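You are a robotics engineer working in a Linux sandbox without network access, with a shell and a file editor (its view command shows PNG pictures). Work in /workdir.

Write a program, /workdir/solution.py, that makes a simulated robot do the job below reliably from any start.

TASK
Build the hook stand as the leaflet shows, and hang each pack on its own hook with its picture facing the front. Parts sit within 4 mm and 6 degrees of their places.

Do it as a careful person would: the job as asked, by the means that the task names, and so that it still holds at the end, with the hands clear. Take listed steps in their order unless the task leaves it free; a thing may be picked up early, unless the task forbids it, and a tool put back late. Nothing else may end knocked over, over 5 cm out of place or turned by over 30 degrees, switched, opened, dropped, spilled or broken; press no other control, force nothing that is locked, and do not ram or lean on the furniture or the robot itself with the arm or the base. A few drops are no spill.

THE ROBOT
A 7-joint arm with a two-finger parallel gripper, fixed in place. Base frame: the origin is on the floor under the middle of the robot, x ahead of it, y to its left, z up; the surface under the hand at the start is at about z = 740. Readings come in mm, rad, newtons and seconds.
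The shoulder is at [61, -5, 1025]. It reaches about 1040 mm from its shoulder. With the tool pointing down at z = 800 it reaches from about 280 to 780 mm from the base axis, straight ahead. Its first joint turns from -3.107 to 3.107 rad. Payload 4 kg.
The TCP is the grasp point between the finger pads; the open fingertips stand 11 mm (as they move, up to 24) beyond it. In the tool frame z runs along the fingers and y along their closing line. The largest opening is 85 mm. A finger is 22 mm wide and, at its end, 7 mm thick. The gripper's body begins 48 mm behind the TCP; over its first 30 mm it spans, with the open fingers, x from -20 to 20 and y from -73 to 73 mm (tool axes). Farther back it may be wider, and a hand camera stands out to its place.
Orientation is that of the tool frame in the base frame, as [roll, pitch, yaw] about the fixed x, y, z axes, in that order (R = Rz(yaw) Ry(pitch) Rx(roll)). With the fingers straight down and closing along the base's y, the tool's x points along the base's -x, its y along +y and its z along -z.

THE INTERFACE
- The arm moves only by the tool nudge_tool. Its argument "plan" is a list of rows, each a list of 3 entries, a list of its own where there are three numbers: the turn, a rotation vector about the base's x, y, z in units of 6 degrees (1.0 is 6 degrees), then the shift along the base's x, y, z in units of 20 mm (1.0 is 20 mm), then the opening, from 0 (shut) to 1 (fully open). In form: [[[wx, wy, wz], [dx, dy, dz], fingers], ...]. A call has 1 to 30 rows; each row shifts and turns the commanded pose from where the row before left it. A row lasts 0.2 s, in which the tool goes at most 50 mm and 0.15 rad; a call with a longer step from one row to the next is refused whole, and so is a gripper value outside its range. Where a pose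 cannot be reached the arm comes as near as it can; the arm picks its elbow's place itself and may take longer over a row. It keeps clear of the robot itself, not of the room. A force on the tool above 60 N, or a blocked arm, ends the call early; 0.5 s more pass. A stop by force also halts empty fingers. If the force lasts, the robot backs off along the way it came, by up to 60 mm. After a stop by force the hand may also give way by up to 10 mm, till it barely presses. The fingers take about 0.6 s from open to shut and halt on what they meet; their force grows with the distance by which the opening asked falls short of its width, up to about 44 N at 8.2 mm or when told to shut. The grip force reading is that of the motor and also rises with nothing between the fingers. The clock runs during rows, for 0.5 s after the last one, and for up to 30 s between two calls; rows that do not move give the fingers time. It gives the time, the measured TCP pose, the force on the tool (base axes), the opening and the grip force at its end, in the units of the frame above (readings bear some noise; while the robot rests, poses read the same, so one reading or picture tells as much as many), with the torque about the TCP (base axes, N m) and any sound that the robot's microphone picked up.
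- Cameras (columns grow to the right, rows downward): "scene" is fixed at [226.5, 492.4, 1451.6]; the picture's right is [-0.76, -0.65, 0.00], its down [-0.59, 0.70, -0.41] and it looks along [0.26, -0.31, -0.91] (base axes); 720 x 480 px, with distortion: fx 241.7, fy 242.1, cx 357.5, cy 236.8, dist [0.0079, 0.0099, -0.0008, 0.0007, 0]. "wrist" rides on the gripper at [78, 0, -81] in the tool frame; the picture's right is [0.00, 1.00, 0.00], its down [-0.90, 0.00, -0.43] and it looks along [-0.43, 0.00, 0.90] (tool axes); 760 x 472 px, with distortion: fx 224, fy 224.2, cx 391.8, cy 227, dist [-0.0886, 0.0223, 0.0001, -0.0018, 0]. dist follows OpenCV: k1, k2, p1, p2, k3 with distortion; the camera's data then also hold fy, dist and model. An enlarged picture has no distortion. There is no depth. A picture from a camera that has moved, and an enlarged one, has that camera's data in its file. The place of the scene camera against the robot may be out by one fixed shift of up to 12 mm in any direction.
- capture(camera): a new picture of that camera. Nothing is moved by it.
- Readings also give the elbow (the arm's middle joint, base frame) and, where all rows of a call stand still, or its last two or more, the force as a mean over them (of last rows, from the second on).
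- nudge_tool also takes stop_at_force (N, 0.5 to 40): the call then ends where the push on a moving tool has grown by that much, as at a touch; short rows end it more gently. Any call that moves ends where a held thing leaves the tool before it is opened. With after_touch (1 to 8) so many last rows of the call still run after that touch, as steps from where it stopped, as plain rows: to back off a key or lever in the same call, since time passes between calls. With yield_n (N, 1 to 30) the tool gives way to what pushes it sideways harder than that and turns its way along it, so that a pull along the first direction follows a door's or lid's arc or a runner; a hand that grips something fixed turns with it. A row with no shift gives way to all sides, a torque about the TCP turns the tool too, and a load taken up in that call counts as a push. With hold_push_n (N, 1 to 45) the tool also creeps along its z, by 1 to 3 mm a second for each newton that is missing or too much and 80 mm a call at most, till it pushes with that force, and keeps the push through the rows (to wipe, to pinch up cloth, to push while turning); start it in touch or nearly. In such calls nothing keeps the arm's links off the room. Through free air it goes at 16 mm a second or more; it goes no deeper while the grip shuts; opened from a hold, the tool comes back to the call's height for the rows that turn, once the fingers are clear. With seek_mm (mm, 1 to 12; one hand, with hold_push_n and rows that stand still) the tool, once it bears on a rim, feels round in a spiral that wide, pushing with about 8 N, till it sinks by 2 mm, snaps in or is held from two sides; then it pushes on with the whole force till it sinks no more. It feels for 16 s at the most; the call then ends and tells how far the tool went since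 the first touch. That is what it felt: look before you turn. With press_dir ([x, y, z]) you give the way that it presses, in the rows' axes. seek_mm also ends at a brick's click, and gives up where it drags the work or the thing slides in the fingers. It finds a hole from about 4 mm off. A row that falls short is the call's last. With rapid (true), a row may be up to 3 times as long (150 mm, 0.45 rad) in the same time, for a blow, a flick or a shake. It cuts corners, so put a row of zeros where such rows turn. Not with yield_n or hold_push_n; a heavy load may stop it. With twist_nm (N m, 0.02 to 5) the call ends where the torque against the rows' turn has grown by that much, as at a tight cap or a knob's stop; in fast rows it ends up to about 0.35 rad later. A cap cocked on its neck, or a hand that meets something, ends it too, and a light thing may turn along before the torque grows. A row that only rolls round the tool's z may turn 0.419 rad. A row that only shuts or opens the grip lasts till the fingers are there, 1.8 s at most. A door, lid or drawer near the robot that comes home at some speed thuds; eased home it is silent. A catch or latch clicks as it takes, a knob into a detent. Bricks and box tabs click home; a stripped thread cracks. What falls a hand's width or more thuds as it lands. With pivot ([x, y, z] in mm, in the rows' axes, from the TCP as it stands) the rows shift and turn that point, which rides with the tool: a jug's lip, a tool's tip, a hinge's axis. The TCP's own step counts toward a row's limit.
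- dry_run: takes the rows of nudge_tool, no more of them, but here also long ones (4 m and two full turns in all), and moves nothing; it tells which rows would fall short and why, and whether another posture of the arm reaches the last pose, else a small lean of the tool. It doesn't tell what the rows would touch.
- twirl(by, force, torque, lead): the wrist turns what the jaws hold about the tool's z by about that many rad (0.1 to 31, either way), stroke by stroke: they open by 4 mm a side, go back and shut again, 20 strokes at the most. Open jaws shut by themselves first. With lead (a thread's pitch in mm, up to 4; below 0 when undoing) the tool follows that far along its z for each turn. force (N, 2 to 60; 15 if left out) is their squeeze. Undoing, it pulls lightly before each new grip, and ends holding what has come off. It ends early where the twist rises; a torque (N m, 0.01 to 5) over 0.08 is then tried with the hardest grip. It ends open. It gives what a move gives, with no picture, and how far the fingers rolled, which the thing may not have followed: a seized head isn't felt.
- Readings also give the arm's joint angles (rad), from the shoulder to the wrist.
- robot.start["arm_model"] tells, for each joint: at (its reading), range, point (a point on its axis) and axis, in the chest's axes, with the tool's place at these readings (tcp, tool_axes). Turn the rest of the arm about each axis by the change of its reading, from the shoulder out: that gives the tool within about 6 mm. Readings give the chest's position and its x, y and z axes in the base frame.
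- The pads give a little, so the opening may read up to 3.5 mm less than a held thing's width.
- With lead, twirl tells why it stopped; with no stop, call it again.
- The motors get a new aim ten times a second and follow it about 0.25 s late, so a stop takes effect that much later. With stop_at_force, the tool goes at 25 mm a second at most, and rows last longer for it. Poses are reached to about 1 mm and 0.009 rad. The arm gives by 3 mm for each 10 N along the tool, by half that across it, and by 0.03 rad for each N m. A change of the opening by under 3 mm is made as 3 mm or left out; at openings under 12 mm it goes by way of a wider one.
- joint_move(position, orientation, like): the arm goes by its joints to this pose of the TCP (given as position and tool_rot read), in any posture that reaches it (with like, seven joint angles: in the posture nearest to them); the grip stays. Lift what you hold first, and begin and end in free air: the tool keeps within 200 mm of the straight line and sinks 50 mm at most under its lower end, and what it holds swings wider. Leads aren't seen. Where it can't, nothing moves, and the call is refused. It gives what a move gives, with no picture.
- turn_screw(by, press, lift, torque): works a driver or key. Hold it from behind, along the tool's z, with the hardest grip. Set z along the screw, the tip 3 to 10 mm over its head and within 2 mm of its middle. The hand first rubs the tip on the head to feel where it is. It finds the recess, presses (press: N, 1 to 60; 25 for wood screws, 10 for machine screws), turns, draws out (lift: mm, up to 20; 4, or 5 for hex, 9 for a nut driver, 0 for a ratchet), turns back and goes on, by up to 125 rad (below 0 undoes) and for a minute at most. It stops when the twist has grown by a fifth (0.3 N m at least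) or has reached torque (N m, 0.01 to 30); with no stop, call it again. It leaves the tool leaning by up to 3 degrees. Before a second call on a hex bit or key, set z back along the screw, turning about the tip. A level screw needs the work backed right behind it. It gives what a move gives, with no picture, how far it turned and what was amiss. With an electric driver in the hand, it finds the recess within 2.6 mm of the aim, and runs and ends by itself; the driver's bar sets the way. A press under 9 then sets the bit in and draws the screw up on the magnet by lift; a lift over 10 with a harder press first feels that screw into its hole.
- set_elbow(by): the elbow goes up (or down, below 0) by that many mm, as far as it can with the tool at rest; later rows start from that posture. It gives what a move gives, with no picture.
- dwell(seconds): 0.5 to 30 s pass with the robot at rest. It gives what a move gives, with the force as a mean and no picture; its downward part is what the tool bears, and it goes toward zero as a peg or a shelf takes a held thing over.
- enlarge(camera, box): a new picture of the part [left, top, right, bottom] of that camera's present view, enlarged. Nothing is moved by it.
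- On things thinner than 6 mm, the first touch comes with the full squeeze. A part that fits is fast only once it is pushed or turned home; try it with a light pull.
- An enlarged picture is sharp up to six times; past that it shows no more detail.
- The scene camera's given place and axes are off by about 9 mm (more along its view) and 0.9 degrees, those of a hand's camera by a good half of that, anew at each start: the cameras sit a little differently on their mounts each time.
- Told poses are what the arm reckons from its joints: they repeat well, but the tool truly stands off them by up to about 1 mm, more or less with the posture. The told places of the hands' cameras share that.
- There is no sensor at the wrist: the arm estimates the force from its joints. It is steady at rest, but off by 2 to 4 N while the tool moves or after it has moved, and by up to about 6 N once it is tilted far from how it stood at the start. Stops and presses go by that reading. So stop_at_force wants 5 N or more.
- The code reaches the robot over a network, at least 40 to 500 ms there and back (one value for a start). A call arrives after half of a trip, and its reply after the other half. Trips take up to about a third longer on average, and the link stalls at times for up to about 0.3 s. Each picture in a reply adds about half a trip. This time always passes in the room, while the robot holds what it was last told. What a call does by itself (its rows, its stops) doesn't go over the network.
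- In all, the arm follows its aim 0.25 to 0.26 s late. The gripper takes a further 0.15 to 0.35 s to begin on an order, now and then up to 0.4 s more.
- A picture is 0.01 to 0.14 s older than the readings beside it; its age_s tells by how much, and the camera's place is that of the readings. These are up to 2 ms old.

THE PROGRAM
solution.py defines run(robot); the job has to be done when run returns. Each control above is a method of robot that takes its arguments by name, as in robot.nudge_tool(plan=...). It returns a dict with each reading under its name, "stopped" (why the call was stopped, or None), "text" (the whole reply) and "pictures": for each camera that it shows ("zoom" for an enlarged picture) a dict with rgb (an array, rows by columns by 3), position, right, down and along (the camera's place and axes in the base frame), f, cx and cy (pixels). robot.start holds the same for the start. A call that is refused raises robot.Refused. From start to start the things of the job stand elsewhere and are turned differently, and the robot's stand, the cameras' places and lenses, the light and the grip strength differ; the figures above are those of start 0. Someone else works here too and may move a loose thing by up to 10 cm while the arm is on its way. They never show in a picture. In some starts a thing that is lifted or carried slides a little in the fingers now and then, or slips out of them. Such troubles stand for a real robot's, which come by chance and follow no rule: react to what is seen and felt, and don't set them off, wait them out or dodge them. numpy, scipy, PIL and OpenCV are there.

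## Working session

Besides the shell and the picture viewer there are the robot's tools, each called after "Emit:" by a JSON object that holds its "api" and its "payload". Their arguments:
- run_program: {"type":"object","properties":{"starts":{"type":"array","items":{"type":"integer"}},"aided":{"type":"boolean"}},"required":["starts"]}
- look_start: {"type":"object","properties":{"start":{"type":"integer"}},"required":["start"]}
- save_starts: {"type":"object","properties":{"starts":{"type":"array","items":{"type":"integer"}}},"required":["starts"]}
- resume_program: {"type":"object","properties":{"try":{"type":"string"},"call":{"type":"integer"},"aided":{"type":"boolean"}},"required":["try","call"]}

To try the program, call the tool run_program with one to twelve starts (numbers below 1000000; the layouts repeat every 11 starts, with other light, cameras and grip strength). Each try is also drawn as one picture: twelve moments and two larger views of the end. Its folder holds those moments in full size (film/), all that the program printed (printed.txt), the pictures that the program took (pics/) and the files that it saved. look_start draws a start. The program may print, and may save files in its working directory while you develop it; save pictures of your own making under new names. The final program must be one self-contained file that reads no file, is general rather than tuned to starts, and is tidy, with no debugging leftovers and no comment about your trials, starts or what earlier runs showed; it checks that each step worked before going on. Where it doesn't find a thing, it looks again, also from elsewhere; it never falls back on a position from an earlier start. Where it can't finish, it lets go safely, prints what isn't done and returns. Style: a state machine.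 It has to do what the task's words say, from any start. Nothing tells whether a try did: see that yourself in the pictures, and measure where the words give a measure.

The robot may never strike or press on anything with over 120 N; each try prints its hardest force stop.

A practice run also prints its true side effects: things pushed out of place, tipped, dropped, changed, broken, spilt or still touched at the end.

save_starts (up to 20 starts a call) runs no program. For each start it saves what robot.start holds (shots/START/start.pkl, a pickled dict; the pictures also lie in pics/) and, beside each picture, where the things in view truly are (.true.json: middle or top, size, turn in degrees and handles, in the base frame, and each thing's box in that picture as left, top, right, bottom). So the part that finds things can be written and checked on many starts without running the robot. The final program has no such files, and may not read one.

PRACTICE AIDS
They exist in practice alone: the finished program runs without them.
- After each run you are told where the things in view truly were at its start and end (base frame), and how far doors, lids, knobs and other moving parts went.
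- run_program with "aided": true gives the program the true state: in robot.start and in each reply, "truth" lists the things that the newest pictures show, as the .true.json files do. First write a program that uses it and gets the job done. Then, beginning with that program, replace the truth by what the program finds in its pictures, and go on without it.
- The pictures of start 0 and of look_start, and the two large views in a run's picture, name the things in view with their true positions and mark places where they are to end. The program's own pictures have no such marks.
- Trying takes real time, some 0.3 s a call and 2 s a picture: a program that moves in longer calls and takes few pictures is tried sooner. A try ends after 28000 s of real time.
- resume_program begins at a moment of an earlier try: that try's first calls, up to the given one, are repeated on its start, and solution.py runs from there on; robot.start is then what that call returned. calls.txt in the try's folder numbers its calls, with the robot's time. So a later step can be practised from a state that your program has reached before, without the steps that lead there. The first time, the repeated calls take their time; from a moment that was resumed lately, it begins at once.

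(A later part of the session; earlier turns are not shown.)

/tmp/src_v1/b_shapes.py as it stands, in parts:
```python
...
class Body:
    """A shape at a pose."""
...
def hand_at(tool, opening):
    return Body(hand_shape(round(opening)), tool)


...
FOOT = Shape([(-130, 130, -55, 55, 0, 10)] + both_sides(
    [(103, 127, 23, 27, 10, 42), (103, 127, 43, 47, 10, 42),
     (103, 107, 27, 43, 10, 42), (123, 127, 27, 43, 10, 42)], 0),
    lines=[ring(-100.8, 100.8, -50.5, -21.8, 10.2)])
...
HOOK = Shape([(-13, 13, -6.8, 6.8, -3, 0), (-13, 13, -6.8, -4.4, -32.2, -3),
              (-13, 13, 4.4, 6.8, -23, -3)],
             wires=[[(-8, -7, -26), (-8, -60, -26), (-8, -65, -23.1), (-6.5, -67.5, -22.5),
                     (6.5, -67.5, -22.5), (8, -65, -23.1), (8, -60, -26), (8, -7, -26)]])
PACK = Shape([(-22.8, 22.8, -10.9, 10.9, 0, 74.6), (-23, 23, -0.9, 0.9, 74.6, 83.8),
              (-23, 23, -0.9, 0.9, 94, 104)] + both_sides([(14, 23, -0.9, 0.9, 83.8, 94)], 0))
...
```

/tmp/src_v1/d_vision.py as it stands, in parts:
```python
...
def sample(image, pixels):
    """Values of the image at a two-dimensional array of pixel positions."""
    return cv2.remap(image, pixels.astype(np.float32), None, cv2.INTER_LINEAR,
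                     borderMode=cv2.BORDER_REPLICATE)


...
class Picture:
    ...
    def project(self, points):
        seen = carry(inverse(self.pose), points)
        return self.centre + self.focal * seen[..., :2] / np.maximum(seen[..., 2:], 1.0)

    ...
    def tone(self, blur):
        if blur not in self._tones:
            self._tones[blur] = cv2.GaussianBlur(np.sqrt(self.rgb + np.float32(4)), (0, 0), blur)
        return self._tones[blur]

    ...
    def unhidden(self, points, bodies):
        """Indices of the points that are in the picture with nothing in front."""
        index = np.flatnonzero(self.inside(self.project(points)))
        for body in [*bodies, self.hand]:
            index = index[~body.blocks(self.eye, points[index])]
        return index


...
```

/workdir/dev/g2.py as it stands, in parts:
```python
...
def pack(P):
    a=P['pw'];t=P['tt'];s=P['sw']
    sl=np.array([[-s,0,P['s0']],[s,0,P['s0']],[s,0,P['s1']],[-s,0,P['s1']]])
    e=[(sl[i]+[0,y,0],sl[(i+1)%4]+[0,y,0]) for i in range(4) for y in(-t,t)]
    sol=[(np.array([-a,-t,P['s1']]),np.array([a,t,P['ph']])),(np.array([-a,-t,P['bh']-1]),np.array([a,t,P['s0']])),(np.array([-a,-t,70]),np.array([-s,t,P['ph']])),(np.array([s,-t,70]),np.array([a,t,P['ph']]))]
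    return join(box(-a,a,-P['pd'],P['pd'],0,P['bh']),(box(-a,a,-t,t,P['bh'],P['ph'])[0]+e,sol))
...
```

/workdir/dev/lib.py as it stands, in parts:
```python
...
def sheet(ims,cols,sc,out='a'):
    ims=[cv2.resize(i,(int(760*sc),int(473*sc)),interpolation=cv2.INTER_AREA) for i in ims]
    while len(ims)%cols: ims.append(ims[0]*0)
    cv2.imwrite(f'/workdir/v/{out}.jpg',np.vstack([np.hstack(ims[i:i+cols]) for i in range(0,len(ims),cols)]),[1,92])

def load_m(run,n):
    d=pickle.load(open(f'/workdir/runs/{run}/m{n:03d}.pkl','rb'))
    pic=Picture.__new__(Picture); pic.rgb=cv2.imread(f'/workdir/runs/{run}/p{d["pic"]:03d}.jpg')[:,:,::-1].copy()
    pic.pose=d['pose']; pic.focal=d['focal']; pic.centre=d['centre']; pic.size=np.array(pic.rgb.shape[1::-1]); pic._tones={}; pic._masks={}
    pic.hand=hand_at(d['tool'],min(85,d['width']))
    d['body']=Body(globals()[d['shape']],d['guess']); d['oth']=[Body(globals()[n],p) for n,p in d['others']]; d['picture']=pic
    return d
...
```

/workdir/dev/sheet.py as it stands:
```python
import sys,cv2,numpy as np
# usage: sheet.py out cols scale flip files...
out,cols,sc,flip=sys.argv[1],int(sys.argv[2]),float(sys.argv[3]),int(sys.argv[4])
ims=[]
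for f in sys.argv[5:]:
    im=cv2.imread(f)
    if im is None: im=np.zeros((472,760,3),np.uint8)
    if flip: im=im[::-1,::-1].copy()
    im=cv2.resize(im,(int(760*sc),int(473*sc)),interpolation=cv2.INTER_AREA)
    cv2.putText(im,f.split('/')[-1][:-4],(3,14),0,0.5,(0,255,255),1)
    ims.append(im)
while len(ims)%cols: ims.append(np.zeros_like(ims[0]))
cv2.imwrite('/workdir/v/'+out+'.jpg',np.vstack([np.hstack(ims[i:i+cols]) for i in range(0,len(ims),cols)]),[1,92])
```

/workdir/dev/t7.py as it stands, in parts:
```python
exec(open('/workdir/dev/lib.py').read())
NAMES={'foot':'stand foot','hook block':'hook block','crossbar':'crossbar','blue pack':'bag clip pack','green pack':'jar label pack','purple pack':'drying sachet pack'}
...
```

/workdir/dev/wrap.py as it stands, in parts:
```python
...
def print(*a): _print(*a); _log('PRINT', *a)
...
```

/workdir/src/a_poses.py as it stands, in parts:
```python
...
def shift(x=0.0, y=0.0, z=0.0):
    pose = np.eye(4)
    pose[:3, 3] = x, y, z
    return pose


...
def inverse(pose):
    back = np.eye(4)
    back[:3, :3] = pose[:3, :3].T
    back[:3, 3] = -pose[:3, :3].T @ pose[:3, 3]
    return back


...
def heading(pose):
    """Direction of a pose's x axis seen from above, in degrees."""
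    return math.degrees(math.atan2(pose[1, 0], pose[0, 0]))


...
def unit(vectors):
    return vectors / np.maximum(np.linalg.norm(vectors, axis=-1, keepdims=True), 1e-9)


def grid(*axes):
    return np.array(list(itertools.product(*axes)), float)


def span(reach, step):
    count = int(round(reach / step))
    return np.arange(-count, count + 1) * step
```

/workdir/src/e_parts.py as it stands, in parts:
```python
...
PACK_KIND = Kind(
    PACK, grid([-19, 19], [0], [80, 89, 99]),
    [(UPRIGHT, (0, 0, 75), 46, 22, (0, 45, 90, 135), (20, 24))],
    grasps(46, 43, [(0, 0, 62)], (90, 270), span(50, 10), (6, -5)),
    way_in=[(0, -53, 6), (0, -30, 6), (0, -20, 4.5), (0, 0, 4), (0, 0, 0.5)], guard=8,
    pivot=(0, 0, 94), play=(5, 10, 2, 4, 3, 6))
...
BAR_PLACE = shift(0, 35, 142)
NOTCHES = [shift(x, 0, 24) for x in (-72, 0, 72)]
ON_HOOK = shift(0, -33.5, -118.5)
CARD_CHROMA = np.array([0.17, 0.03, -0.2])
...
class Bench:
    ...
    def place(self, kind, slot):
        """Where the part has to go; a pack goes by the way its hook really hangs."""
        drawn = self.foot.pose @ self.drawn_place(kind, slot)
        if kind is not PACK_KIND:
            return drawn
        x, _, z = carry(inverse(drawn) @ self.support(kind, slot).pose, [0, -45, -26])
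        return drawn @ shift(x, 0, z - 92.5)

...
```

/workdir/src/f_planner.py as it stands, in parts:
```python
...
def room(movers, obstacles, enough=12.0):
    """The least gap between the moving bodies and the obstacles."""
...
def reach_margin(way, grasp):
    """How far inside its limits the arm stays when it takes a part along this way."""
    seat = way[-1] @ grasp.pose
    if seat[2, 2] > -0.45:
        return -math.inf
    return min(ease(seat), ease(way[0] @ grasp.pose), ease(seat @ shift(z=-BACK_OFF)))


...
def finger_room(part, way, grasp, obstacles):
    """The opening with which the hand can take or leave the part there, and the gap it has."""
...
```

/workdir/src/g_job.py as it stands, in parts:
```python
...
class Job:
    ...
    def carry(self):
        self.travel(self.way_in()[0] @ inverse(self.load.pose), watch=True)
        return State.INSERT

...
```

Emit:
{"api": "run_program", "payload": {"starts": [0,2,3,4,6,7], "aided": true}}

```text
start 0: the program ran to its end; ended at 636 s after 261 calls; force stops 0; side effects: none; picture: runs/016_start0/film.png
truly, at the start (base frame, mm): stand foot middle [270.0, 477.0, 761.0], turned -41.0 degrees; square post middle [457.0, 374.0, 823.0], turned -27.0 degrees; square post middle [435.0, 331.0, 823.0], turned -27.0 degrees; crossbar middle [169.0, 376.0, 752.0], turned -66.0 degrees; loop hook middle [399.0, 291.0, 771.0], turned -117.0 degrees; bag clip pack middle [57.0, 543.0, 792.0], turned -35.0 degrees; loop hook middle [373.0, 239.0, 771.0], turned -117.0 degrees; jar label pack middle [194.0, 655.0, 792.0], turned -50.0 degrees; loop hook middle [347.0, 188.0, 771.0], turned -117.0 degrees; drying sachet pack middle [68.0, 605.0, 792.0], turned -51.0 degrees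; hook block middle [406.0, 274.0, 762.0], turned -117.0 degrees; sale flash middle [599.0, 146.0, 783.0], turned -45.0 degrees; top rail middle [567.0, 58.0, 751.0], turned -45.0 degrees; sign frame middle [680.0, 171.0, 799.0], turned -45.0 degrees; fitting block middle [652.0, 143.0, 749.0], turned -45.0 degrees; sign stem middle [670.0, 76.0, 781.0], turned 135.0 degrees
truly, at the end (base frame, mm): stand foot middle [270.0, 477.0, 761.0], turned -41.0 degrees; square post middle [380.0, 428.0, 827.0], turned 49.0 degrees; square post middle [206.0, 578.0, 827.0], turned 49.0 degrees; crossbar middle [292.0, 503.0, 895.0], turned 139.0 degrees; loop hook middle [218.0, 526.0, 887.0], turned -41.0 degrees; bag clip pack middle [216.0, 527.0, 836.0], turned -40.0 degrees; loop hook middle [327.0, 433.0, 887.0], turned -41.0 degrees; jar label pack middle [272.0, 479.0, 836.0], turned -41.0 degrees; loop hook middle [272.0, 480.0, 887.0], turned -41.0 degrees; drying sachet pack middle [326.0, 432.0, 836.0], turned -40.0 degrees
CHOOSE: cannot tell which way the green pack faces
INSERT: the blue pack did not go in
The stand is complete.

start 2: the program ran to its end; ended at 823 s after 321 calls; force stops 0; side effects: none; picture: runs/016_start2/film.png
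truly, at the start (base frame, mm): stand foot middle [411.0, 487.0, 761.0], turned -42.0 degrees; square post middle [691.0, 392.0, 823.0], turned -44.0 degrees; square post middle [657.0, 357.0, 823.0], turned -44.0 degrees; crossbar middle [244.0, 417.0, 752.0], turned -46.0 degrees; loop hook middle [612.0, 329.0, 771.0], turned -134.0 degrees; bag clip pack middle [252.0, 619.0, 792.0], turned 140.0 degrees; loop hook middle [572.0, 287.0, 771.0], turned -134.0 degrees; jar label pack middle [324.0, 668.0, 792.0], turned -47.0 degrees; loop hook middle [532.0, 245.0, 771.0], turned -134.0 degrees; drying sachet pack middle [231.0, 571.0, 792.0], turned -57.0 degrees; top rail middle [709.0, 58.0, 751.0], turned -45.0 degrees; sale flash middle [740.0, 146.0, 783.0], turned -45.0 degrees
truly, at the end (base frame, mm): stand foot middle [411.0, 487.0, 761.0], turned -42.0 degrees; square post middle [520.0, 436.0, 827.0], turned 49.0 degrees; square post middle [348.0, 589.0, 827.0], turned 48.0 degrees; crossbar middle [434.0, 512.0, 895.0], turned 138.0 degrees; loop hook middle [359.0, 537.0, 887.0], turned -42.0 degrees; bag clip pack middle [252.0, 619.0, 792.0], turned 140.0 degrees; loop hook middle [467.0, 442.0, 887.0], turned -42.0 degrees; jar label pack middle [324.0, 668.0, 792.0], turned -47.0 degrees; loop hook middle [413.0, 489.0, 887.0], turned -42.0 degrees; drying sachet pack middle [467.0, 441.0, 836.0], turned -41.0 degrees
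GRIP: could not take hold of the crossbar
CHOOSE: cannot tell which way the blue pack faces
CHOOSE: cannot tell which way the blue pack faces
CHOOSE: cannot tell which way the blue pack faces
CHOOSE: cannot tell which way the blue pack faces
CHOOSE: cannot tell which way the blue pack faces
CHOOSE: cannot tell which way the blue pack faces
CHOOSE: cannot tell which way the blue pack faces
review: post 1 0.6 False True
Not in place: blue pack, green pack

start 3: the program ran to its end; ended at 627 s after 266 calls; force stops 0; side effects: none; picture: runs/016_start3/film.png
truly, at the start (base frame, mm): stand foot middle [460.0, 511.0, 761.0], turned 145.0 degrees; square post middle [673.0, 322.0, 823.0], turned -56.0 degrees; square post middle [633.0, 295.0, 823.0], turned -56.0 degrees; crossbar middle [309.0, 375.0, 752.0], turned -41.0 degrees; loop hook middle [582.0, 277.0, 771.0], turned -146.0 degrees; bag clip pack middle [202.0, 590.0, 792.0], turned -68.0 degrees; loop hook middle [534.0, 245.0, 771.0], turned -146.0 degrees; jar label pack middle [279.0, 615.0, 792.0], turned -25.0 degrees; loop hook middle [486.0, 213.0, 771.0], turned -146.0 degrees; drying sachet pack middle [266.0, 523.0, 792.0], turned -61.0 degrees; hook block middle [579.0, 259.0, 762.0], turned -146.0 degrees; sale flash middle [740.0, 146.0, 783.0], turned -45.0 degrees
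truly, at the end (base frame, mm): stand foot middle [451.0, 500.0, 761.0], turned 145.0 degrees; square post middle [338.0, 537.0, 827.0], turned -125.0 degrees; square post middle [526.0, 406.0, 827.0], turned -125.0 degrees; crossbar middle [432.0, 472.0, 895.0], turned -35.0 degrees; loop hook middle [494.0, 344.0, 752.0], turned -125.0 degrees; bag clip pack middle [202.0, 590.0, 792.0], turned -68.0 degrees; loop hook middle [450.0, 497.0, 887.0], turned 145.0 degrees; jar label pack middle [452.0, 500.0, 836.0], turned 145.0 degrees; loop hook middle [391.0, 538.0, 887.0], turned 145.0 degrees; drying sachet pack middle [392.0, 540.0, 836.0], turned 145.0 degrees
truly, parts that move: yellow mailer right inner wall turns from 90 (shut) to 0 (open) degrees: 0 at the start, 0 to 0 on the way, 0 at the end; yellow mailer right lid wing turns from 90 (shut) to 0 (open) degrees: 0 at the start, 0 to 0 on the way, 0 at the end; yellow mailer right back ear turns from 90 (shut) to 0 (open) degrees: 0 at the start, 0 to 0 on the way, 0 at the end
CARRY: the hook 1 left the fingers
review: post 2 0.66 False False
Not in place: hook 1, blue pack

start 4: the program ran to its end; ended at 567 s after 264 calls; force stops 0; side effects: none; picture: runs/016_start4/film.png
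truly, at the start (base frame, mm): stand foot middle [376.0, 526.0, 761.0], turned -137.0 degrees; square post middle [591.0, 492.0, 823.0], turned -54.0 degrees; square post middle [552.0, 464.0, 823.0], turned -54.0 degrees; crossbar middle [99.0, 615.0, 752.0], turned 145.0 degrees; loop hook middle [503.0, 444.0, 771.0], turned -144.0 degrees; bag clip pack middle [320.0, 768.0, 792.0], turned 21.0 degrees; loop hook middle [456.0, 409.0, 771.0], turned -144.0 degrees; jar label pack middle [295.0, 668.0, 792.0], turned -29.0 degrees; loop hook middle [409.0, 375.0, 771.0], turned -144.0 degrees; drying sachet pack middle [110.0, 719.0, 792.0], turned -44.0 degrees; hook block middle [501.0, 425.0, 762.0], turned -144.0 degrees
truly, at the end (base frame, mm): stand foot middle [376.0, 526.0, 761.0], turned -137.0 degrees; square post middle [315.0, 423.0, 827.0], turned -47.0 degrees; square post middle [484.0, 578.0, 827.0], turned -47.0 degrees; crossbar middle [399.0, 501.0, 895.0], turned -137.0 degrees; loop hook middle [432.0, 572.0, 887.0], turned -137.0 degrees; bag clip pack middle [431.0, 574.0, 836.0], turned -138.0 degrees; loop hook middle [378.0, 523.0, 887.0], turned -137.0 degrees; jar label pack middle [378.0, 525.0, 836.0], turned -137.0 degrees; loop hook middle [325.0, 474.0, 887.0], turned -137.0 degrees; drying sachet pack middle [322.0, 478.0, 836.0], turned -137.0 degrees
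truly, parts that move: yellow mailer right inner wall turns from 90 (shut) to 0 (open) degrees: 0 at the start, 0 to 0 on the way, 0 at the end; yellow mailer right back ear turns from 90 (shut) to 0 (open) degrees: 0 at the start, 0 to 0 on the way, 0 at the end; yellow mailer right lid wing turns from 90 (shut) to 0 (open) degrees: 0 at the start, 0 to 0 on the way, 0 at the end; yellow mailer right front ear turns from 90 (shut) to 0 (open) degrees: -0 at the start, -0 to -0 on the way, -0 at the end
The stand is complete.

start 6: the program ran to its end; ended at 574 s after 254 calls; force stops 0; side effects: none; picture: runs/016_start6/film.png
truly, at the start (base frame, mm): stand foot middle [434.0, 487.0, 761.0], turned -58.0 degrees; square post middle [633.0, 326.0, 823.0], turned -59.0 degrees; square post middle [592.0, 301.0, 823.0], turned -59.0 degrees; crossbar middle [197.0, 435.0, 752.0], turned -30.0 degrees; loop hook middle [540.0, 286.0, 771.0], turned -149.0 degrees; bag clip pack middle [238.0, 580.0, 792.0], turned 52.0 degrees; loop hook middle [491.0, 256.0, 771.0], turned -149.0 degrees; jar label pack middle [316.0, 626.0, 792.0], turned -90.0 degrees; loop hook middle [441.0, 226.0, 771.0], turned -149.0 degrees; drying sachet pack middle [189.0, 640.0, 792.0], turned -32.0 degrees; snack box middle [40.0, 684.0, 750.0], turned 48.0 degrees; yellow mailer right inner wall middle [-136.0, 650.0, 741.0], turned to 0.0 degrees (shut 90.0, open 0.0)
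truly, at the end (base frame, mm): stand foot middle [434.0, 487.0, 761.0], turned -58.0 degrees; square post middle [403.0, 603.0, 827.0], turned 32.0 degrees; square post middle [524.0, 408.0, 827.0], turned 32.0 degrees; crossbar middle [463.0, 505.0, 895.0], turned 122.0 degrees; loop hook middle [399.0, 551.0, 887.0], turned -58.0 degrees; bag clip pack middle [397.0, 548.0, 836.0], turned -58.0 degrees; loop hook middle [437.0, 489.0, 887.0], turned -58.0 degrees; jar label pack middle [435.0, 488.0, 836.0], turned -58.0 degrees; loop hook middle [474.0, 428.0, 887.0], turned -58.0 degrees; drying sachet pack middle [474.0, 427.0, 836.0], turned -58.0 degrees
truly, parts that move: yellow mailer right inner wall turns from 90 (shut) to 0 (open) degrees: 0 at the start, 0 to 0 on the way, 0 at the end; yellow mailer right wall top turns from 90 (shut) to 0 (open) degrees: 0 at the start, 0 to 0 on the way, 0 at the end; yellow mailer right lid wing turns from 90 (shut) to 0 (open) degrees: 0 at the start, 0 to 0 on the way, 0 at the end; yellow mailer right back ear turns from 90 (shut) to 0 (open) degrees: 0 at the start, 0 to 0 on the way, 0 at the end; yellow mailer right outer wall turns from 90 (shut) to 0 (open) degrees: 0 at the start, 0 to 0 on the way, 0 at the end
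CHOOSE: cannot tell which way the blue pack faces
review: post 1 0.63 False True
review: post 2 0.62 False True
The stand is complete.

start 7: the program ran to its end; ended at 596 s after 271 calls; force stops 0; side effects: none; picture: runs/016_start7/film.png
truly, at the start (base frame, mm): stand foot middle [395.0, 550.0, 761.0], turned 160.0 degrees; square post middle [621.0, 385.0, 823.0], turned -44.0 degrees; square post middle [587.0, 351.0, 823.0], turned -44.0 degrees; crossbar middle [322.0, 426.0, 752.0], turned -43.0 degrees; loop hook middle [541.0, 323.0, 771.0], turned -134.0 degrees; bag clip pack middle [199.0, 650.0, 792.0], turned -75.0 degrees; loop hook middle [501.0, 282.0, 771.0], turned -134.0 degrees; jar label pack middle [237.0, 712.0, 792.0], turned -56.0 degrees; loop hook middle [460.0, 240.0, 771.0], turned -134.0 degrees; drying sachet pack middle [159.0, 528.0, 792.0], turned -34.0 degrees; hook block middle [542.0, 305.0, 762.0], turned -134.0 degrees
truly, at the end (base frame, mm): stand foot middle [382.0, 535.0, 761.0], turned 159.0 degrees; square post middle [262.0, 543.0, 827.0], turned -111.0 degrees; square post middle [477.0, 462.0, 827.0], turned -111.0 degrees; crossbar middle [370.0, 503.0, 895.0], turned -21.0 degrees; loop hook middle [380.0, 532.0, 887.0], turned 159.0 degrees; bag clip pack middle [448.0, 506.0, 836.0], turned 160.0 degrees; loop hook middle [448.0, 507.0, 887.0], turned 159.0 degrees; jar label pack middle [237.0, 712.0, 792.0], turned -56.0 degrees; loop hook middle [312.0, 558.0, 887.0], turned 159.0 degrees; drying sachet pack middle [314.0, 559.0, 836.0], turned 160.0 degrees
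CHOOSE: cannot tell which way the green pack faces
CHOOSE: cannot tell which way the blue pack faces
review: post 1 0.6 False True
review: post 2 0.44 False True
Not in place: green pack
```

```bash
cd /workdir; python3 dev/brief.py 016 | grep -v 'cannot tell'; grep -h facing runs/016*/log.txt | awk '{print $2, ($4=="None"?"N":substr($4,1,4))}' | paste -sd'|'
```

```text
===== 016_start0
[APPROACH blue pack]  #162 t409 nudge n19 gNone p[ 47.5 532.1 953.1] F[-0.4 0.6 1.8] w68.0 f0.1 dq1.28 e63 
[INSERT blue pack]  m70 hook 1 r0.72 v16 f684 d[-2.8 -1.7 -0. ] [-6.4 -0. 0.1] err[-3.5 1.2 3.9] tilt 2.5/4 yaw -41/-41
[INSERT blue pack]  m71 blue pack r0.86 v348 f571 d[-0.1 9.9 0.3] [10.7 -0. -0.1] err[-0.7 1.4 -0.7] tilt 10.8/11 yaw -41/-41
[INSERT blue pack] PRINT INSERT: the blue pack did not go in
[INSERT blue pack]  m73 hook 1 r0.89 v46 f741 d[-1. 1. 0.] [3.4 0. 1.1] err[-2.6 3. 1. ] tilt 1.7/3 yaw -40/-41
[INSERT green pack]  m99 green pack r0.82 v193 f698 d[-0.3 -0. -0.3] [ 0.1 0.1 -0. ] err[-2.7 -0.1 -2.4] tilt 0.1/1 yaw -40/-40
[REVIEW]  m104 post 2 r0.69 v86 f1135 d[-1.4 -0.3 -1.1] [ 0.3 -0.5 0.3] err[-2.7 2.1 -1.1] tilt 0.6/0 yaw -40/49
[PARK] PRINT The stand is complete.
END ba(-74,2,96 y1 t1) cr(-0,34,155 y0 t3) dr(72,3,96 y1 t1) ja(0,3,96 y0 t1) lo(-0,4,147 y0 t5) lo(-71,3,147 y0 t5) lo(72,4,147 y0 t5) sq(-115,34,87 y0 t0) sq(115,35,87 y0 t0)
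===== 016_start2
[FIND_FOOT]  #1 t2 nudge n5 gNone p[ 460.2 -8.9 1130.4] F[ 0.2 1. -0.1] w85.1 f0.2 dq5.56 e-23 
[GRIP crossbar]  #72 t188 nudge n11 g10 p[245.2 416.5 787.3] F[0.3 1.6 1.6] w30.0 f0.0 dq0.41 e38 stopped in row 8: the force on the tool changed by as much as was asked
[GRIP crossbar] PRINT GRIP: could not take hold of the crossbar
[GRIP hook 2]  m44 hook 2 r0.78 v260 f905 d[ 0.6 0.1 -0.8] [-0.2 -0.3 0.2] err[-0.3 -3. -0.1] tilt 1.3/0 yaw -133/-134
[REVIEW]  m100 post 1 r0.60 v55 f1087 d[2.4 0.9 3.1] [-1.9 1.4 1.8] err[ 2.2 -2.4 3.1] tilt 2.4/0 yaw -40/48
[REVIEW] PRINT review: post 1 0.6 False True
[REVIEW]  m101 post 2 r0.67 v44 f1144 d[ 0.2 -0.4 -3.4] [ 0. -0.7 0.4] err[ 0.3 -0.8 -3.4] tilt 0.7/0 yaw -41/49
[PARK] PRINT Not in place: blue pack, green pack
END ba(-206,-8,52 y182 t0) cr(0,34,155 y0 t3) dr(72,3,96 y1 t1) ja(-186,76,52 y-5 t0) lo(-72,2,147 y0 t5) lo(0,3,147 y0 t5) lo(72,4,147 y0 t5) sq(-115,34,87 y0 t0) sq(115,35,87 y1 t0)
===== 016_start3
[SET_FOOT]  w1 hook block r0.65 v669 f412 d[-0.4 0.8 -0. ] [ 0. 0. -0.3] at[580.8 259.2 762.5]
[CARRY hook 1]  #152 t350 nudge n20 gNone p[602.9 251. 958.7] F[-1. 0.3 0.5] w0.0 f17.4 dq0.26 e64 stopped in row 6: the held thing left the tool
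[CARRY hook 1] PRINT CARRY: the hook 1 left the fingers
[INSERT purple pack]  m66 purple pack r0.89 v408 f580 d[ 0.1 -0.8 -5.2] [0.1 0.2 0.1] err[ 0.3 0.4 -0.1] tilt 0.4/0 yaw 145/145
[CHOOSE purple pack]  plan green pack slot None lean 0 cost 0.0 open 68/68
[REVIEW]  m90 post 1 r0.75 v48 f972 d[ 0.5 -0.5 3.2] [0.1 0.6 0.7] err[ 0. -0.1 3.2] tilt 0.6/0 yaw 146/-125
[REVIEW]  m91 post 2 r0.66 v90 f1149 d[ 5. -4.9 4.3] [ 1.1 1.8 -0.7] err[-1.3 7.4 4.3] tilt 2.1/0 yaw 144/-125
[REVIEW] PRINT review: post 2 0.66 False False
[PARK] PRINT Not in place: hook 1, blue pack
END ba(256,69,52 y147 t0) cr(-0,34,155 y0 t3) dr(71,1,96 y0 t1) ja(-1,-1,96 y0 t1) lo(-1,3,147 y0 t5) lo(-125,103,12 y90 t90) lo(71,3,147 y0 t5) sq(-115,34,87 y0 t0) sq(114,35,87 y0 t0)
===== 016_start4
[INSERT hook 3]  m43 hook 3 r0.81 v230 f852 d[ 3.2 -0.2 -3.4] [ 0. 3.1 -0.3] err[-0. 0. -2.7] tilt 2.9/2 yaw -138/-137
[CHOOSE purple pack]  plan blue pack slot None lean 30 cost 30.0 open 68/68
[INSERT blue pack]  m100 hook 1 r0.65 v235 f562 d[-0.6 0.1 -0.1] [1.8 0.8 0.3] err[-0.5 1.6 1.6] tilt 4.3/6 yaw -137/-137
[REVIEW]  m105 post 1 r0.70 v49 f954 d[ 0.6 -0.6 -3.2] [-0.2 0.2 -1.3] err[-0.2 1.4 -3.2] tilt 0.2/0 yaw -139/-47
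[PARK] PRINT The stand is complete.
END ba(-73,2,96 y-1 t1) cr(0,34,155 y0 t3) dr(72,-2,96 y0 t1) ja(-1,2,96 y0 t1) lo(-72,5,147 y0 t5) lo(1,4,147 y0 t5) lo(73,3,147 y0 t5) sq(-114,36,87 y0 t0) sq(115,34,87 y0 t0)
===== 016_start6
[APPROACH post 2]  w12 hook block r0.69 v816 f412 d[-0.7 -1.1 0. ] [-0. 0. 0.2] at[536.3 268.1 762.5]
[INSERT blue pack]  m98 hook 1 r0.80 v186 f745 d[ 1.9 -1.3 0.1] [0.4 0.4 1. ] err[ 0.4 -2.1 2.9] tilt 2.0/6 yaw -57/-58
[REVIEW]  m103 post 1 r0.63 v67 f1140 d[-1. -1.1 -3.3] [ 0.1 -2.1 -3.2] err[-2.2 0.1 -3.3] tilt 2.1/0 yaw -61/32
[REVIEW] PRINT review: post 1 0.63 False True
[REVIEW]  m104 post 2 r0.62 v50 f980 d[ 0.4 0.2 -1.1] [-1.1 1.4 0.8] err[-0.5 0.2 -1.1] tilt 1.7/0 yaw -57/32
[REVIEW] PRINT review: post 2 0.62 False True
[PARK] PRINT The stand is complete.
END ba(-71,1,96 y0 t1) cr(0,34,155 y0 t3) dr(72,2,96 y0 t1) ja(-0,1,96 y0 t1) lo(-0,4,147 y0 t5) lo(-73,4,147 y0 t5) lo(71,3,147 y0 t5) sq(-115,35,87 y0 t0) sq(115,34,87 y0 t0)
===== 016_start7
[INSERT post 1]  m17 post 1 r0.80 v150 f690 d[-0.6 -0.3 0.3] [-0. 0.2 -0. ] err[ 2.7 -0.1 2.6] tilt 0.5/1 yaw 160/-110
[VERIFY post 1]  m18 post 1 r0.94 v171 f959 d[-2.6 -0.4 3.3] [ 0.1 -0.2 0.1] err[ 2.2 -0.3 3.3] tilt 0.2/0 yaw 160/-110
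[CARRY purple pack]  w70 foot r0.65 v990 f412 d[ 0.2 -2.8 -0. ] [ 0. -0. 0.1] at[383.6 538.4 761. ]
[CARRY blue pack]  w85 foot r0.65 v655 f412 d[-1.5 -2.2 -0. ] [-0. -0. 0.1] at[382.5 538.1 761. ]
[INSERT blue pack]  m88 hook 2 r0.74 v54 f611 d[-1.9 4.1 0. ] [-1.4 0. 0.2] err[-1.9 -3.8 2.6] tilt 1.0/5 yaw 160/159
[REVIEW]  m93 post 1 r0.60 v75 f961 d[ 0.9 -0.6 1.1] [0.2 1.2 0.1] err[0.4 1.4 1.1] tilt 1.2/0 yaw 160/-111
[REVIEW] PRINT review: post 1 0.6 False True
[REVIEW]  m94 post 2 r0.44 v24 f1134 d[ 0.1 -3.9 -1.1] [ 0.5 -1.1 -1. ] err[ 1.6 2.9 -1.1] tilt 1.3/0 yaw 159/-111
[REVIEW] PRINT review: post 2 0.44 False True
[PARK] PRINT Not in place: green pack
END ba(-72,3,96 y1 t1) cr(-0,34,155 y0 t3) dr(72,2,96 y1 t1) ja(199,-113,52 y145 t0) lo(-72,2,147 y0 t5) lo(1,4,147 y0 t5) lo(74,4,147 y0 t5) sq(-115,34,87 y0 t0) sq(115,36,87 y0 t0)
green 0.31|green N|green N|blue 0.15|blue 1.0|purple 0.05|purple 0.90|green N|green 0.15|green 0.89|green 0.0|purple 0.0|purple 0.74|blue 0.63|blue N|blue 0.59|blue 0.67|blue 0.63|blue 0.66|blue 0.66|blue 0.62|blue 0.66|blue 0.65|blue 0.61|blue 0.64|blue 0.66|blue 0.63|blue 0.66|blue 0.66|blue 0.62|blue 0.65|blue 0.66|blue 0.63|blue 0.65|green 0.01|purple 0.32|purple 0.0|purple 1.0|green 0.77|green 1.0|green 0.0|green 0.77|purple 0.0|purple 1.0|blue N|blue N|blue 1.0|blue 1.0|blue 1.0|green 0.09|green 1.0|blue N|blue N|blue N|purple 0.0|purple 0.81|blue N|blue 1.0|blue 1.0|green 0.63|green N|green N|purple 0.15|purple 1.0|blue N|blue N|blue N|green 0.90|blue 0.0|blue 1.0
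```

```bash
cd /workdir; for s in 2 6 7 0; do echo == $s; grep -B2 "facing" runs/016_start$s/log.txt | grep -v "err\|^--" | awk '/^ m/{m=$1} /facing/{print m,$2,substr($4,1,4)}' | paste -sd'|'; done; sed -n '/^CHOOSE blue pack/,$p' runs/016_start7/log.txt | cut -c1-150 | tail -42 | head -14
```

```text
== 2
m61 green 0.0|m62 purple 0.0|m67 purple 0.74|m77 blue 0.63|m78 blue None|m79 blue 0.59|m80 blue 0.67|m81 blue 0.63|m82 blue 0.66|m83 blue 0.66|m84 blue 0.62|m85 blue 0.66|m86 blue 0.65|m87 blue 0.61|m88 blue 0.64|m89 blue 0.66|m90 blue 0.63|m91 blue 0.66|m92 blue 0.66|m93 blue 0.62|m94 blue 0.65|m95 blue 0.66|m96 blue 0.63|m97 blue 0.65
== 6
m62 green 0.09|m66 green 1.0|m75 blue None|m76 blue None|m77 blue None|m78 purple 0.0|m81 purple 0.81|m90 blue None|m91 blue 1.0|m93 blue 1.0
== 7
m63 green 0.63|m64 green None|m65 green None|m66 purple 0.15|m68 purple 1.0|m77 blue None|m78 blue None|m79 blue None|m80 green 0.90|m81 blue 0.0|m83 blue 1.0
== 0
m57 green 0.31|m58 green None|m59 green None|m60 blue 0.15|m64 blue 1.0|m76 purple 0.05|m80 purple 0.90|m89 green None|m90 green 0.15|m93 green 0.89
VERIFY blue pack
 m90 blue pack r0.85 v286 f917 d[-0.6 -0.6 -1.5] [1.9 0.1 0.5] at[448.4 507.8 837.9]
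      err[0.4 0.8 1.9] tilt 1.9/1 yaw 160/160
CHOOSE blue pack
  cpu 10.6
STRAIGHTEN 
   #250 t567 nudge n17 gNone p[335.1 511.6 992.4] F[ 0.7  0.7 -0.2] w30.4 f0.0 dq0.15 e63 
 m91 foot r0.73 v920 f435 d[-0.4 -3.8 -0. ] [-0.  -0.   0.1] at[382.4 535.5 761. ]
      err[0.4 0.5 0. ] tilt 0.0/0 yaw 160/159
   #252 t569 nudge n1 gNone p[336.7 514.6 991.8] F[-1.4 -0.1  1.5] w30.4 f0.0 dq0.15 e62 
   #253 t573 nudge n11 g10 p[336.6 515.2 922.1] F[-1.1  1.5  3.4] w30.4 f0.0 dq0.17 e84 
   #254 t576 nudge n15 g8 p[331.  499.3 921.9] F[-0.2  4.1  1. ] w30.9 f1.3 dq0.18 e89 
   #255 t581 nudge n18 gNone p[334.6 508.3 922.4] F[-1.2 -0.1  1.8] w30.4 f0.1 dq0.17 e85 
   #256 t582 nudge n3 gNone p[336.5 513.8 922.2] F[-0.9 -0.4  1.9] w30.4 f0.1 dq0.17 e84 
```

```bash
cd /workdir; python3 dev/sheet.py a 4 0.6 0 runs/016_start2/p0{77,78,79,80,62,67}.jpg runs/016_start7/p0{63,64,65,77,78,79}.jpg runs/016_start0/p0{57,58,90,60}.jpg
```

```text
(no output)
```

View /workdir/v/a.jpg

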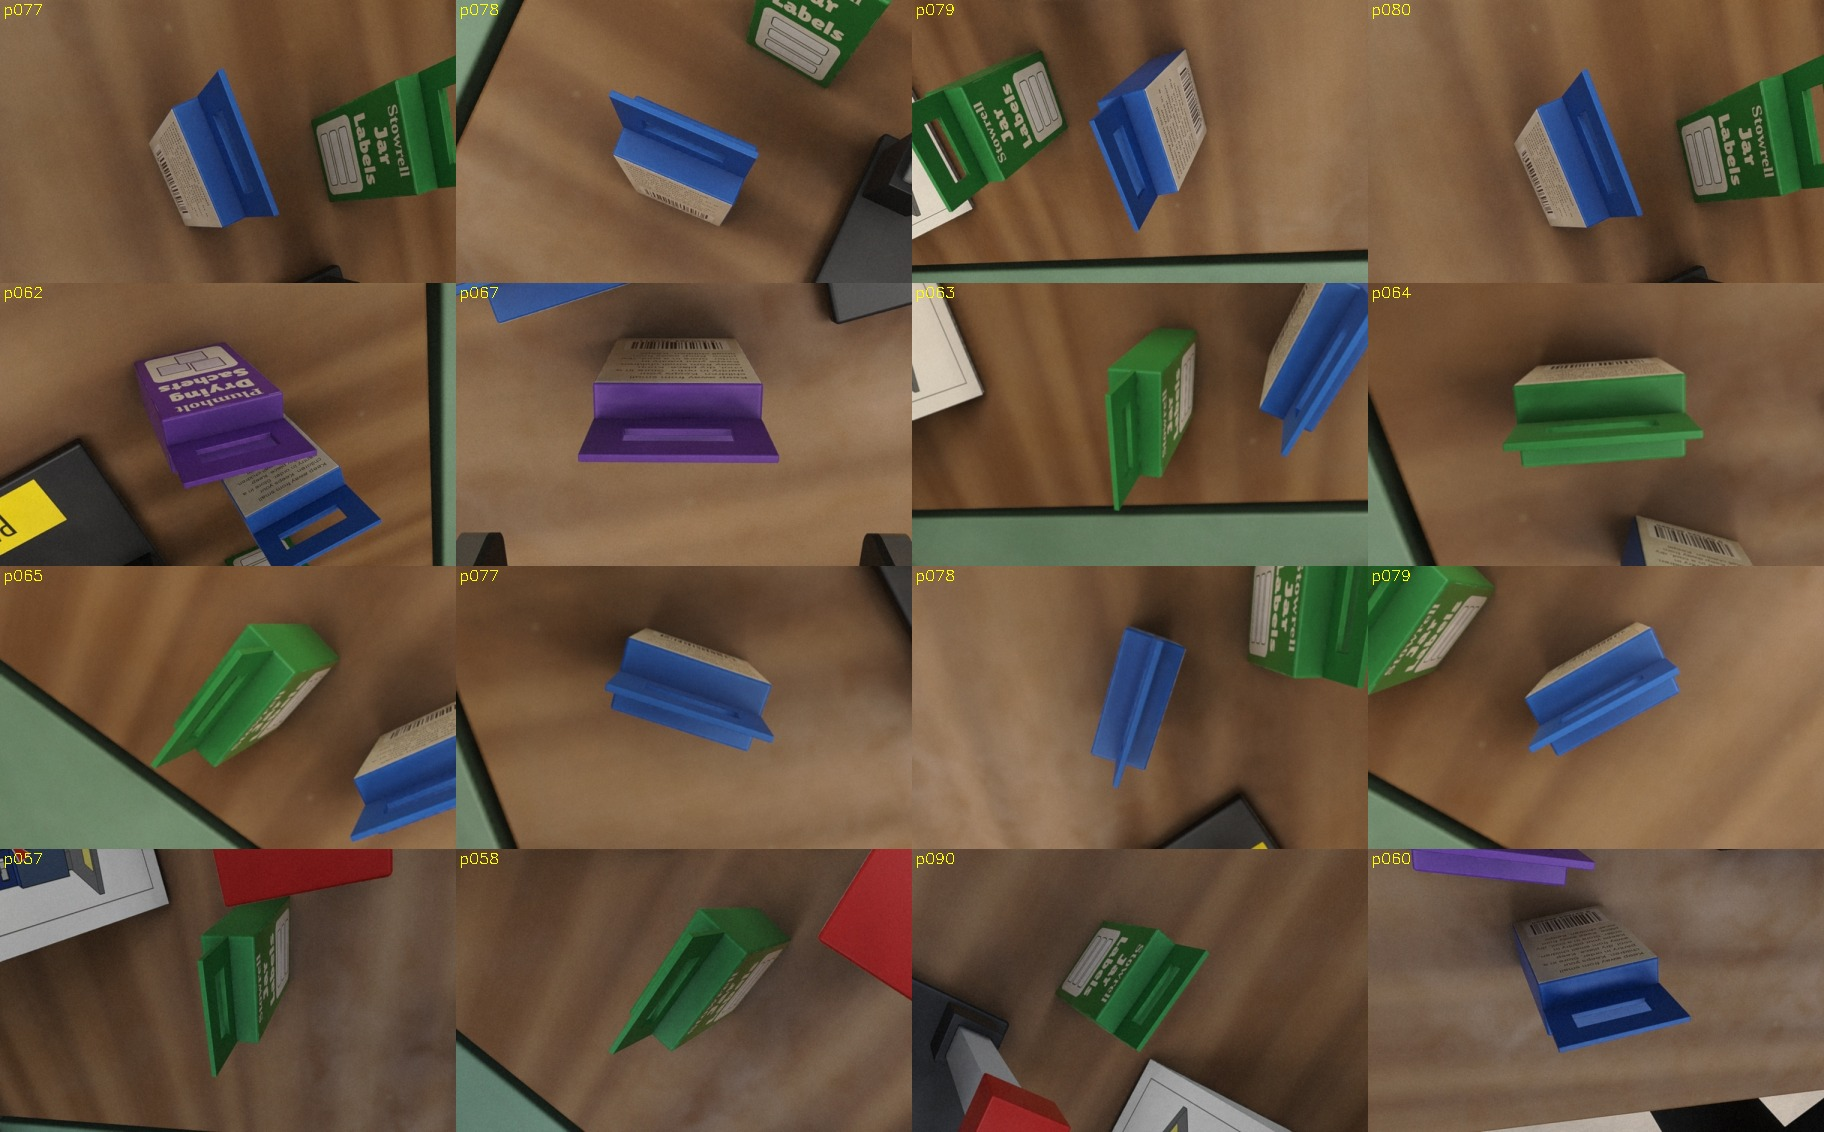

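```bash
cd /workdir; cat > dev/t13.py <<'E'
exec(open('/workdir/dev/lib.py').read())
rows=[]
for f in sorted(glob.glob('runs/01[3-9]*/m*.pkl')+glob.glob('runs/0[2-9]*/m*.pkl')):
    d=pickle.load(open(f,'rb'))
    if d['shape']!='PACK' or d['truth'] is None or d['rating']<0.7: continue
    d=load_m(f.split('/')[1],int(f[-7:-4])); pic=d['picture']; pack=Body(PACK,d['found']); white=d['white']
    if abs(pack.pose[2,2])<0.9: continue
    right=abs((heading(pack.pose)-d['truth']['yaw']+180)%360-180)<90
    def chroma(points):
        logs=np.log(sample(pic.tone(1),pic.project(points)[None])[0]**2/white); return logs-logs.mean(1,keepdims=True)-CARD_CHROMA
    for side in (-1,1):
        face=carry(pack.pose,grid(span(18,3),[11*side],np.arange(36,69,2))); face=face[pic.unhidden(face,[pack,*d['oth']])]
        tab=carry(pack.pose,grid([-19,19],[0],np.arange(78,101,2))); tab=tab[pic.unhidden(tab,d['oth'])]
        if len(face)>50 and len(tab)>4:
            sight=pic.eye-face.mean(0); h=33*side*(pack.pose[:3,1]@sight)*pic.focal/(sight@sight)
            if h>6:
                own=np.median(chroma(tab),0); c=chroma(face)@own/(own@own)
                rows.append((f[5:],d['name'][:2],(side<0)==right,h,*np.percentile(c,[50,70,85])))
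for front in (True,False):
  for lo,hi in ((6,12),(12,20),(20,35),(35,999)):
    a=np.array([r[4:] for r in rows if r[2]==front and lo<=r[3]<hi])
    if len(a): print('front' if front else 'back',lo,hi,len(a),'min',a.min(0),'med',np.median(a,0),'max',a.max(0))
E
python3 dev/t13.py
cat > /tmp/t.py <<'E'
exec(open('/workdir/dev/lib.py').read())
d=load_m('016_start7',90); oth=d['oth']+[Body(PACK,d['found'])]
foot=[o for o in oth if o.shape is FOOT][0]
for o in oth: print([k for k,v in globals().items() if v is o.shape], (inverse(foot.pose)@o.pose)[:3,3], heading(inverse(foot.pose)@o.pose))
hook=min([o for o in oth if o.shape is HOOK],key=lambda o:abs((inverse(foot.pose)@o.pose)[0,3]))
drawn=foot.pose@BAR_PLACE@NOTCHES[1]@ON_HOOK
x,_,z=carry(inverse(drawn)@hook.pose,[0,-45,-26]); place=drawn@shift(x,0,z-92.5); way=[place@o for o in PACK_KIND.way_in]
for g in PACK_KIND.grasps:
    if abs(g.lean)<=10 and reach_margin(way,g)>0: print(g.lean,g.cost,round(reach_margin(way,g)),finger_room(Body(PACK,None),way,g,oth),[round(room([hand_at(p@g.pose,51)],oth,6),1) for p in way])
E
python3 /tmp/t.py
```

```text
front 6 12 10 min [0.27 0.36 0.4 ] med [0.44 0.51 0.54] max [0.48 0.62 0.74]
front 12 20 17 min [0.16 0.21 0.25] med [0.43 0.56 0.6 ] max [0.82 0.9  0.93]
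front 20 35 16 min [0.28 0.4  0.43] med [0.52 0.62 0.7 ] max [0.84 0.91 0.96]
front 35 999 62 min [0.18 0.31 0.37] med [0.71 0.84 0.9 ] max [1.3  1.35 1.39]
back 6 12 31 min [0.04 0.06 0.08] med [0.13 0.14 0.16] max [0.32 0.33 0.35]
back 12 20 17 min [0.02 0.03 0.04] med [0.11 0.12 0.13] max [0.22 0.22 0.32]
back 20 35 25 min [0.04 0.05 0.06] med [0.13 0.14 0.15] max [0.2  0.28 0.36]
back 35 999 35 min [0.   0.05 0.06] med [0.12 0.14 0.16] max [0.45 0.45 0.46]
['FOOT'] [0. 0. 0.] 3.0305992449378893e-12
['BLOCK'] [-229.94  156.42    0.  ] 66.4117035812564
['POST'] [-115.   35.   87.] 1.005048222290695e-11
['POST'] [115.  35.  87.] 1.0044122313536302e-11
['BAR'] [  0.  35. 142.] 1.0021862030742908e-11
['HOOK'] [  1.11  34.23 166.  ] 0.2805191980468898
['HOOK'] [-71.44  34.39 166.18] 0.0788932477107982
['HOOK'] [ 71.26  34.57 165.96] -0.19338725471226634
['PACK'] [ 197.19 -118.62   -0.  ] 145.0525528335949
['PACK'] [70.22  2.04 45.4 ] 0.3980779491955036
['LEAFLET'] [ -47.49 -142.97   -0.  ] 155.11640603907898
['PACK'] [-71.9    0.93  45.92] 0.46547064345030936
0 0.0 38 (0.0, -inf) [6, 6, np.float64(1.8), np.float64(-2.0), np.float64(-2.0)]
0 15.0 36 (0.0, -inf) [6, 6, np.float64(5.0), np.float64(3.3), np.float64(1.4)]
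10 13.0 65 (0.0, -inf) [6, np.float64(4.9), np.float64(-1.4), np.float64(-0.3), np.float64(-0.9)]
10 28.0 68 (0.0, -inf) [6, 6, np.float64(1.7), np.float64(-0.3), np.float64(-0.9)]
```

```bash
cd /workdir; cat >> dev/t13.py <<'E'
bad=sorted([r for r in rows if r[3]>12 and (r[5]<0.42 if r[2] else r[5]>0.24)],key=lambda r:-r[3])
for r in bad: print(r[0],r[1],r[2],np.round(r[3:],2))
sheet([cv2.imread('runs/'+r[0].replace('pkl','jpg')) for r in bad[:12]],4,0.55)
E
python3 dev/t13.py | tail -n +9
```

```text
016_start7/m076.pkl pu True [52.69  0.18  0.33  0.4 ]
016_start7/m090.pkl bl True [52.62  0.3   0.38  0.56]
016_start4/m102.pkl bl True [49.01  0.3   0.33  0.37]
016_start3/m069.pkl pu True [48.92  0.25  0.35  0.43]
016_start0/m075.pkl bl True [45.29  0.25  0.31  0.48]
016_start4/m074.pkl gr False [40.95  0.25  0.26  0.27]
016_start2/m076.pkl pu False [40.41  0.45  0.45  0.46]
013_start1/m110.pkl bl False [38.68  0.21  0.37  0.38]
016_start6/m089.pkl pu False [34.93  0.18  0.28  0.35]
016_start7/m063.pkl gr True [23.04  0.28  0.4   0.43]
016_start0/m058.pkl gr True [17.31  0.16  0.21  0.25]
016_start7/m065.pkl gr True [16.41  0.22  0.29  0.33]
016_start0/m089.pkl gr True [16.37  0.18  0.25  0.3 ]
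```

View /workdir/v/a.jpg

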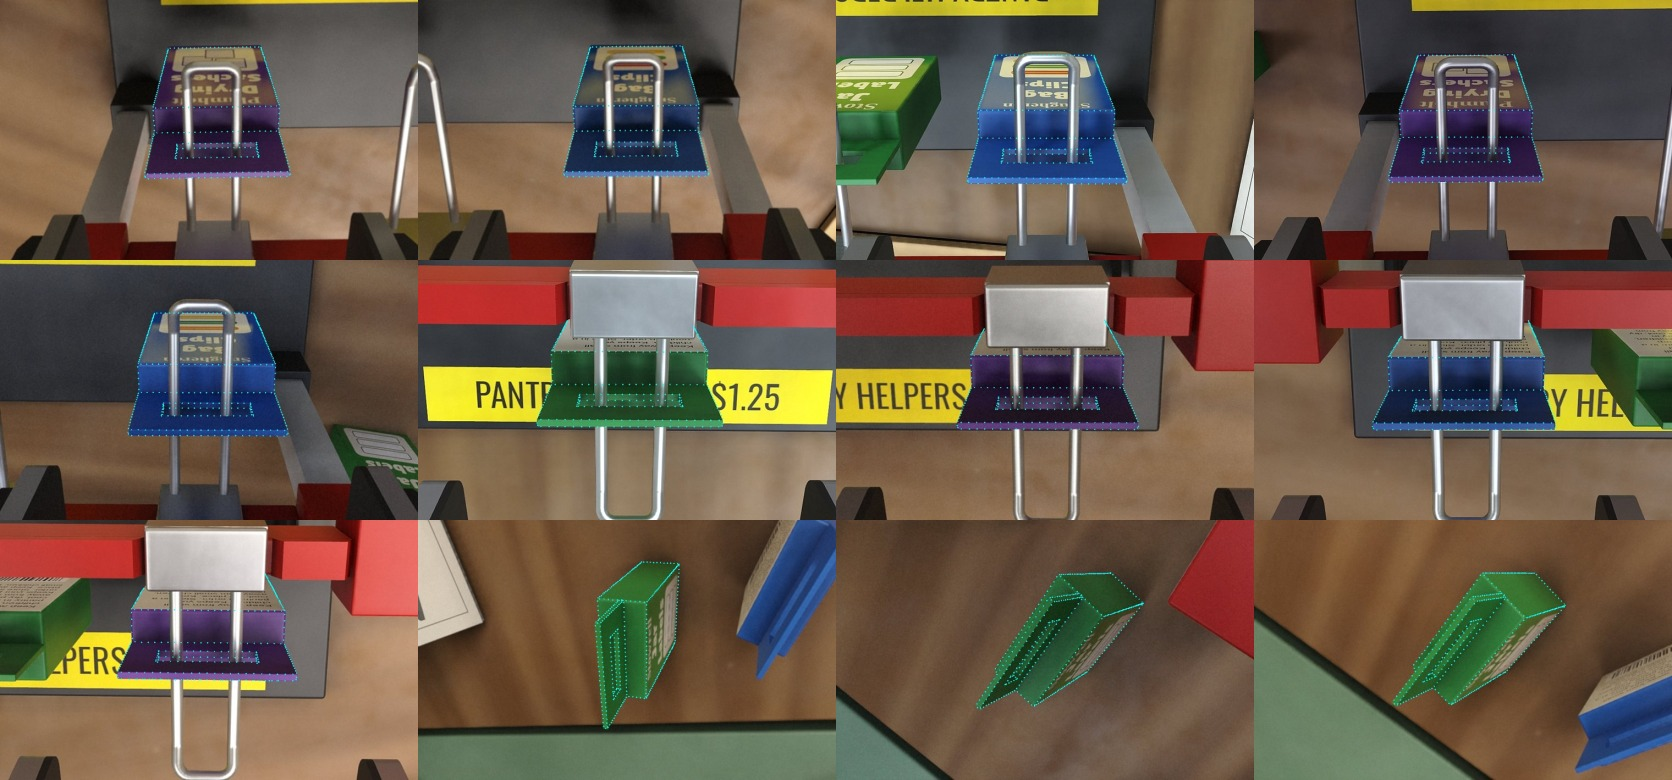

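```bash
cd /workdir; python3 - <<'E'
s=open('dev/t13.py').read()
s=s[:s.index('bad=sorted')]
s=s.replace("h=33*side*(pack.pose[:3,1]@sight)*pic.focal/(sight@sight)","h=100*side*(pack.pose[:3,1]@unit(sight))").replace("((6,12),(12,20),(20,35),(35,999))","((10,20),(20,27),(27,35),(35,45),(45,100))").replace("if abs(pack.pose[2,2])<0.9: continue","if abs(pack.pose[2,2])<0.9 or pack.pose[2,3]>750: continue")
open('dev/t13.py','w').write(s)
E
python3 dev/t13.py
```

```text
front 10 20 18 min [0.16 0.21 0.25] med [0.34 0.41 0.45] max [0.55 0.63 0.68]
front 20 27 8 min [0.28 0.4  0.43] med [0.43 0.53 0.59] max [0.54 0.67 0.69]
front 27 35 16 min [0.32 0.44 0.47] med [0.5  0.65 0.71] max [0.72 0.79 0.86]
front 35 45 12 min [0.4  0.62 0.66] med [0.57 0.75 0.83] max [0.76 0.87 0.92]
front 45 100 24 min [0.4  0.55 0.7 ] med [0.84 0.93 0.98] max [1.3  1.35 1.39]
back 10 20 15 min [0.02 0.03 0.04] med [0.08 0.1  0.12] max [0.19 0.2  0.2 ]
back 20 27 26 min [0.04 0.05 0.06] med [0.13 0.14 0.14] max [0.15 0.15 0.18]
back 27 35 17 min [0.04 0.05 0.06] med [0.12 0.14 0.15] max [0.16 0.17 0.17]
back 35 45 10 min [0.06 0.07 0.08] med [0.12 0.13 0.14] max [0.14 0.15 0.16]
back 45 100 5 min [0.08 0.09 0.1 ] med [0.12 0.13 0.14] max [0.15 0.16 0.17]
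```

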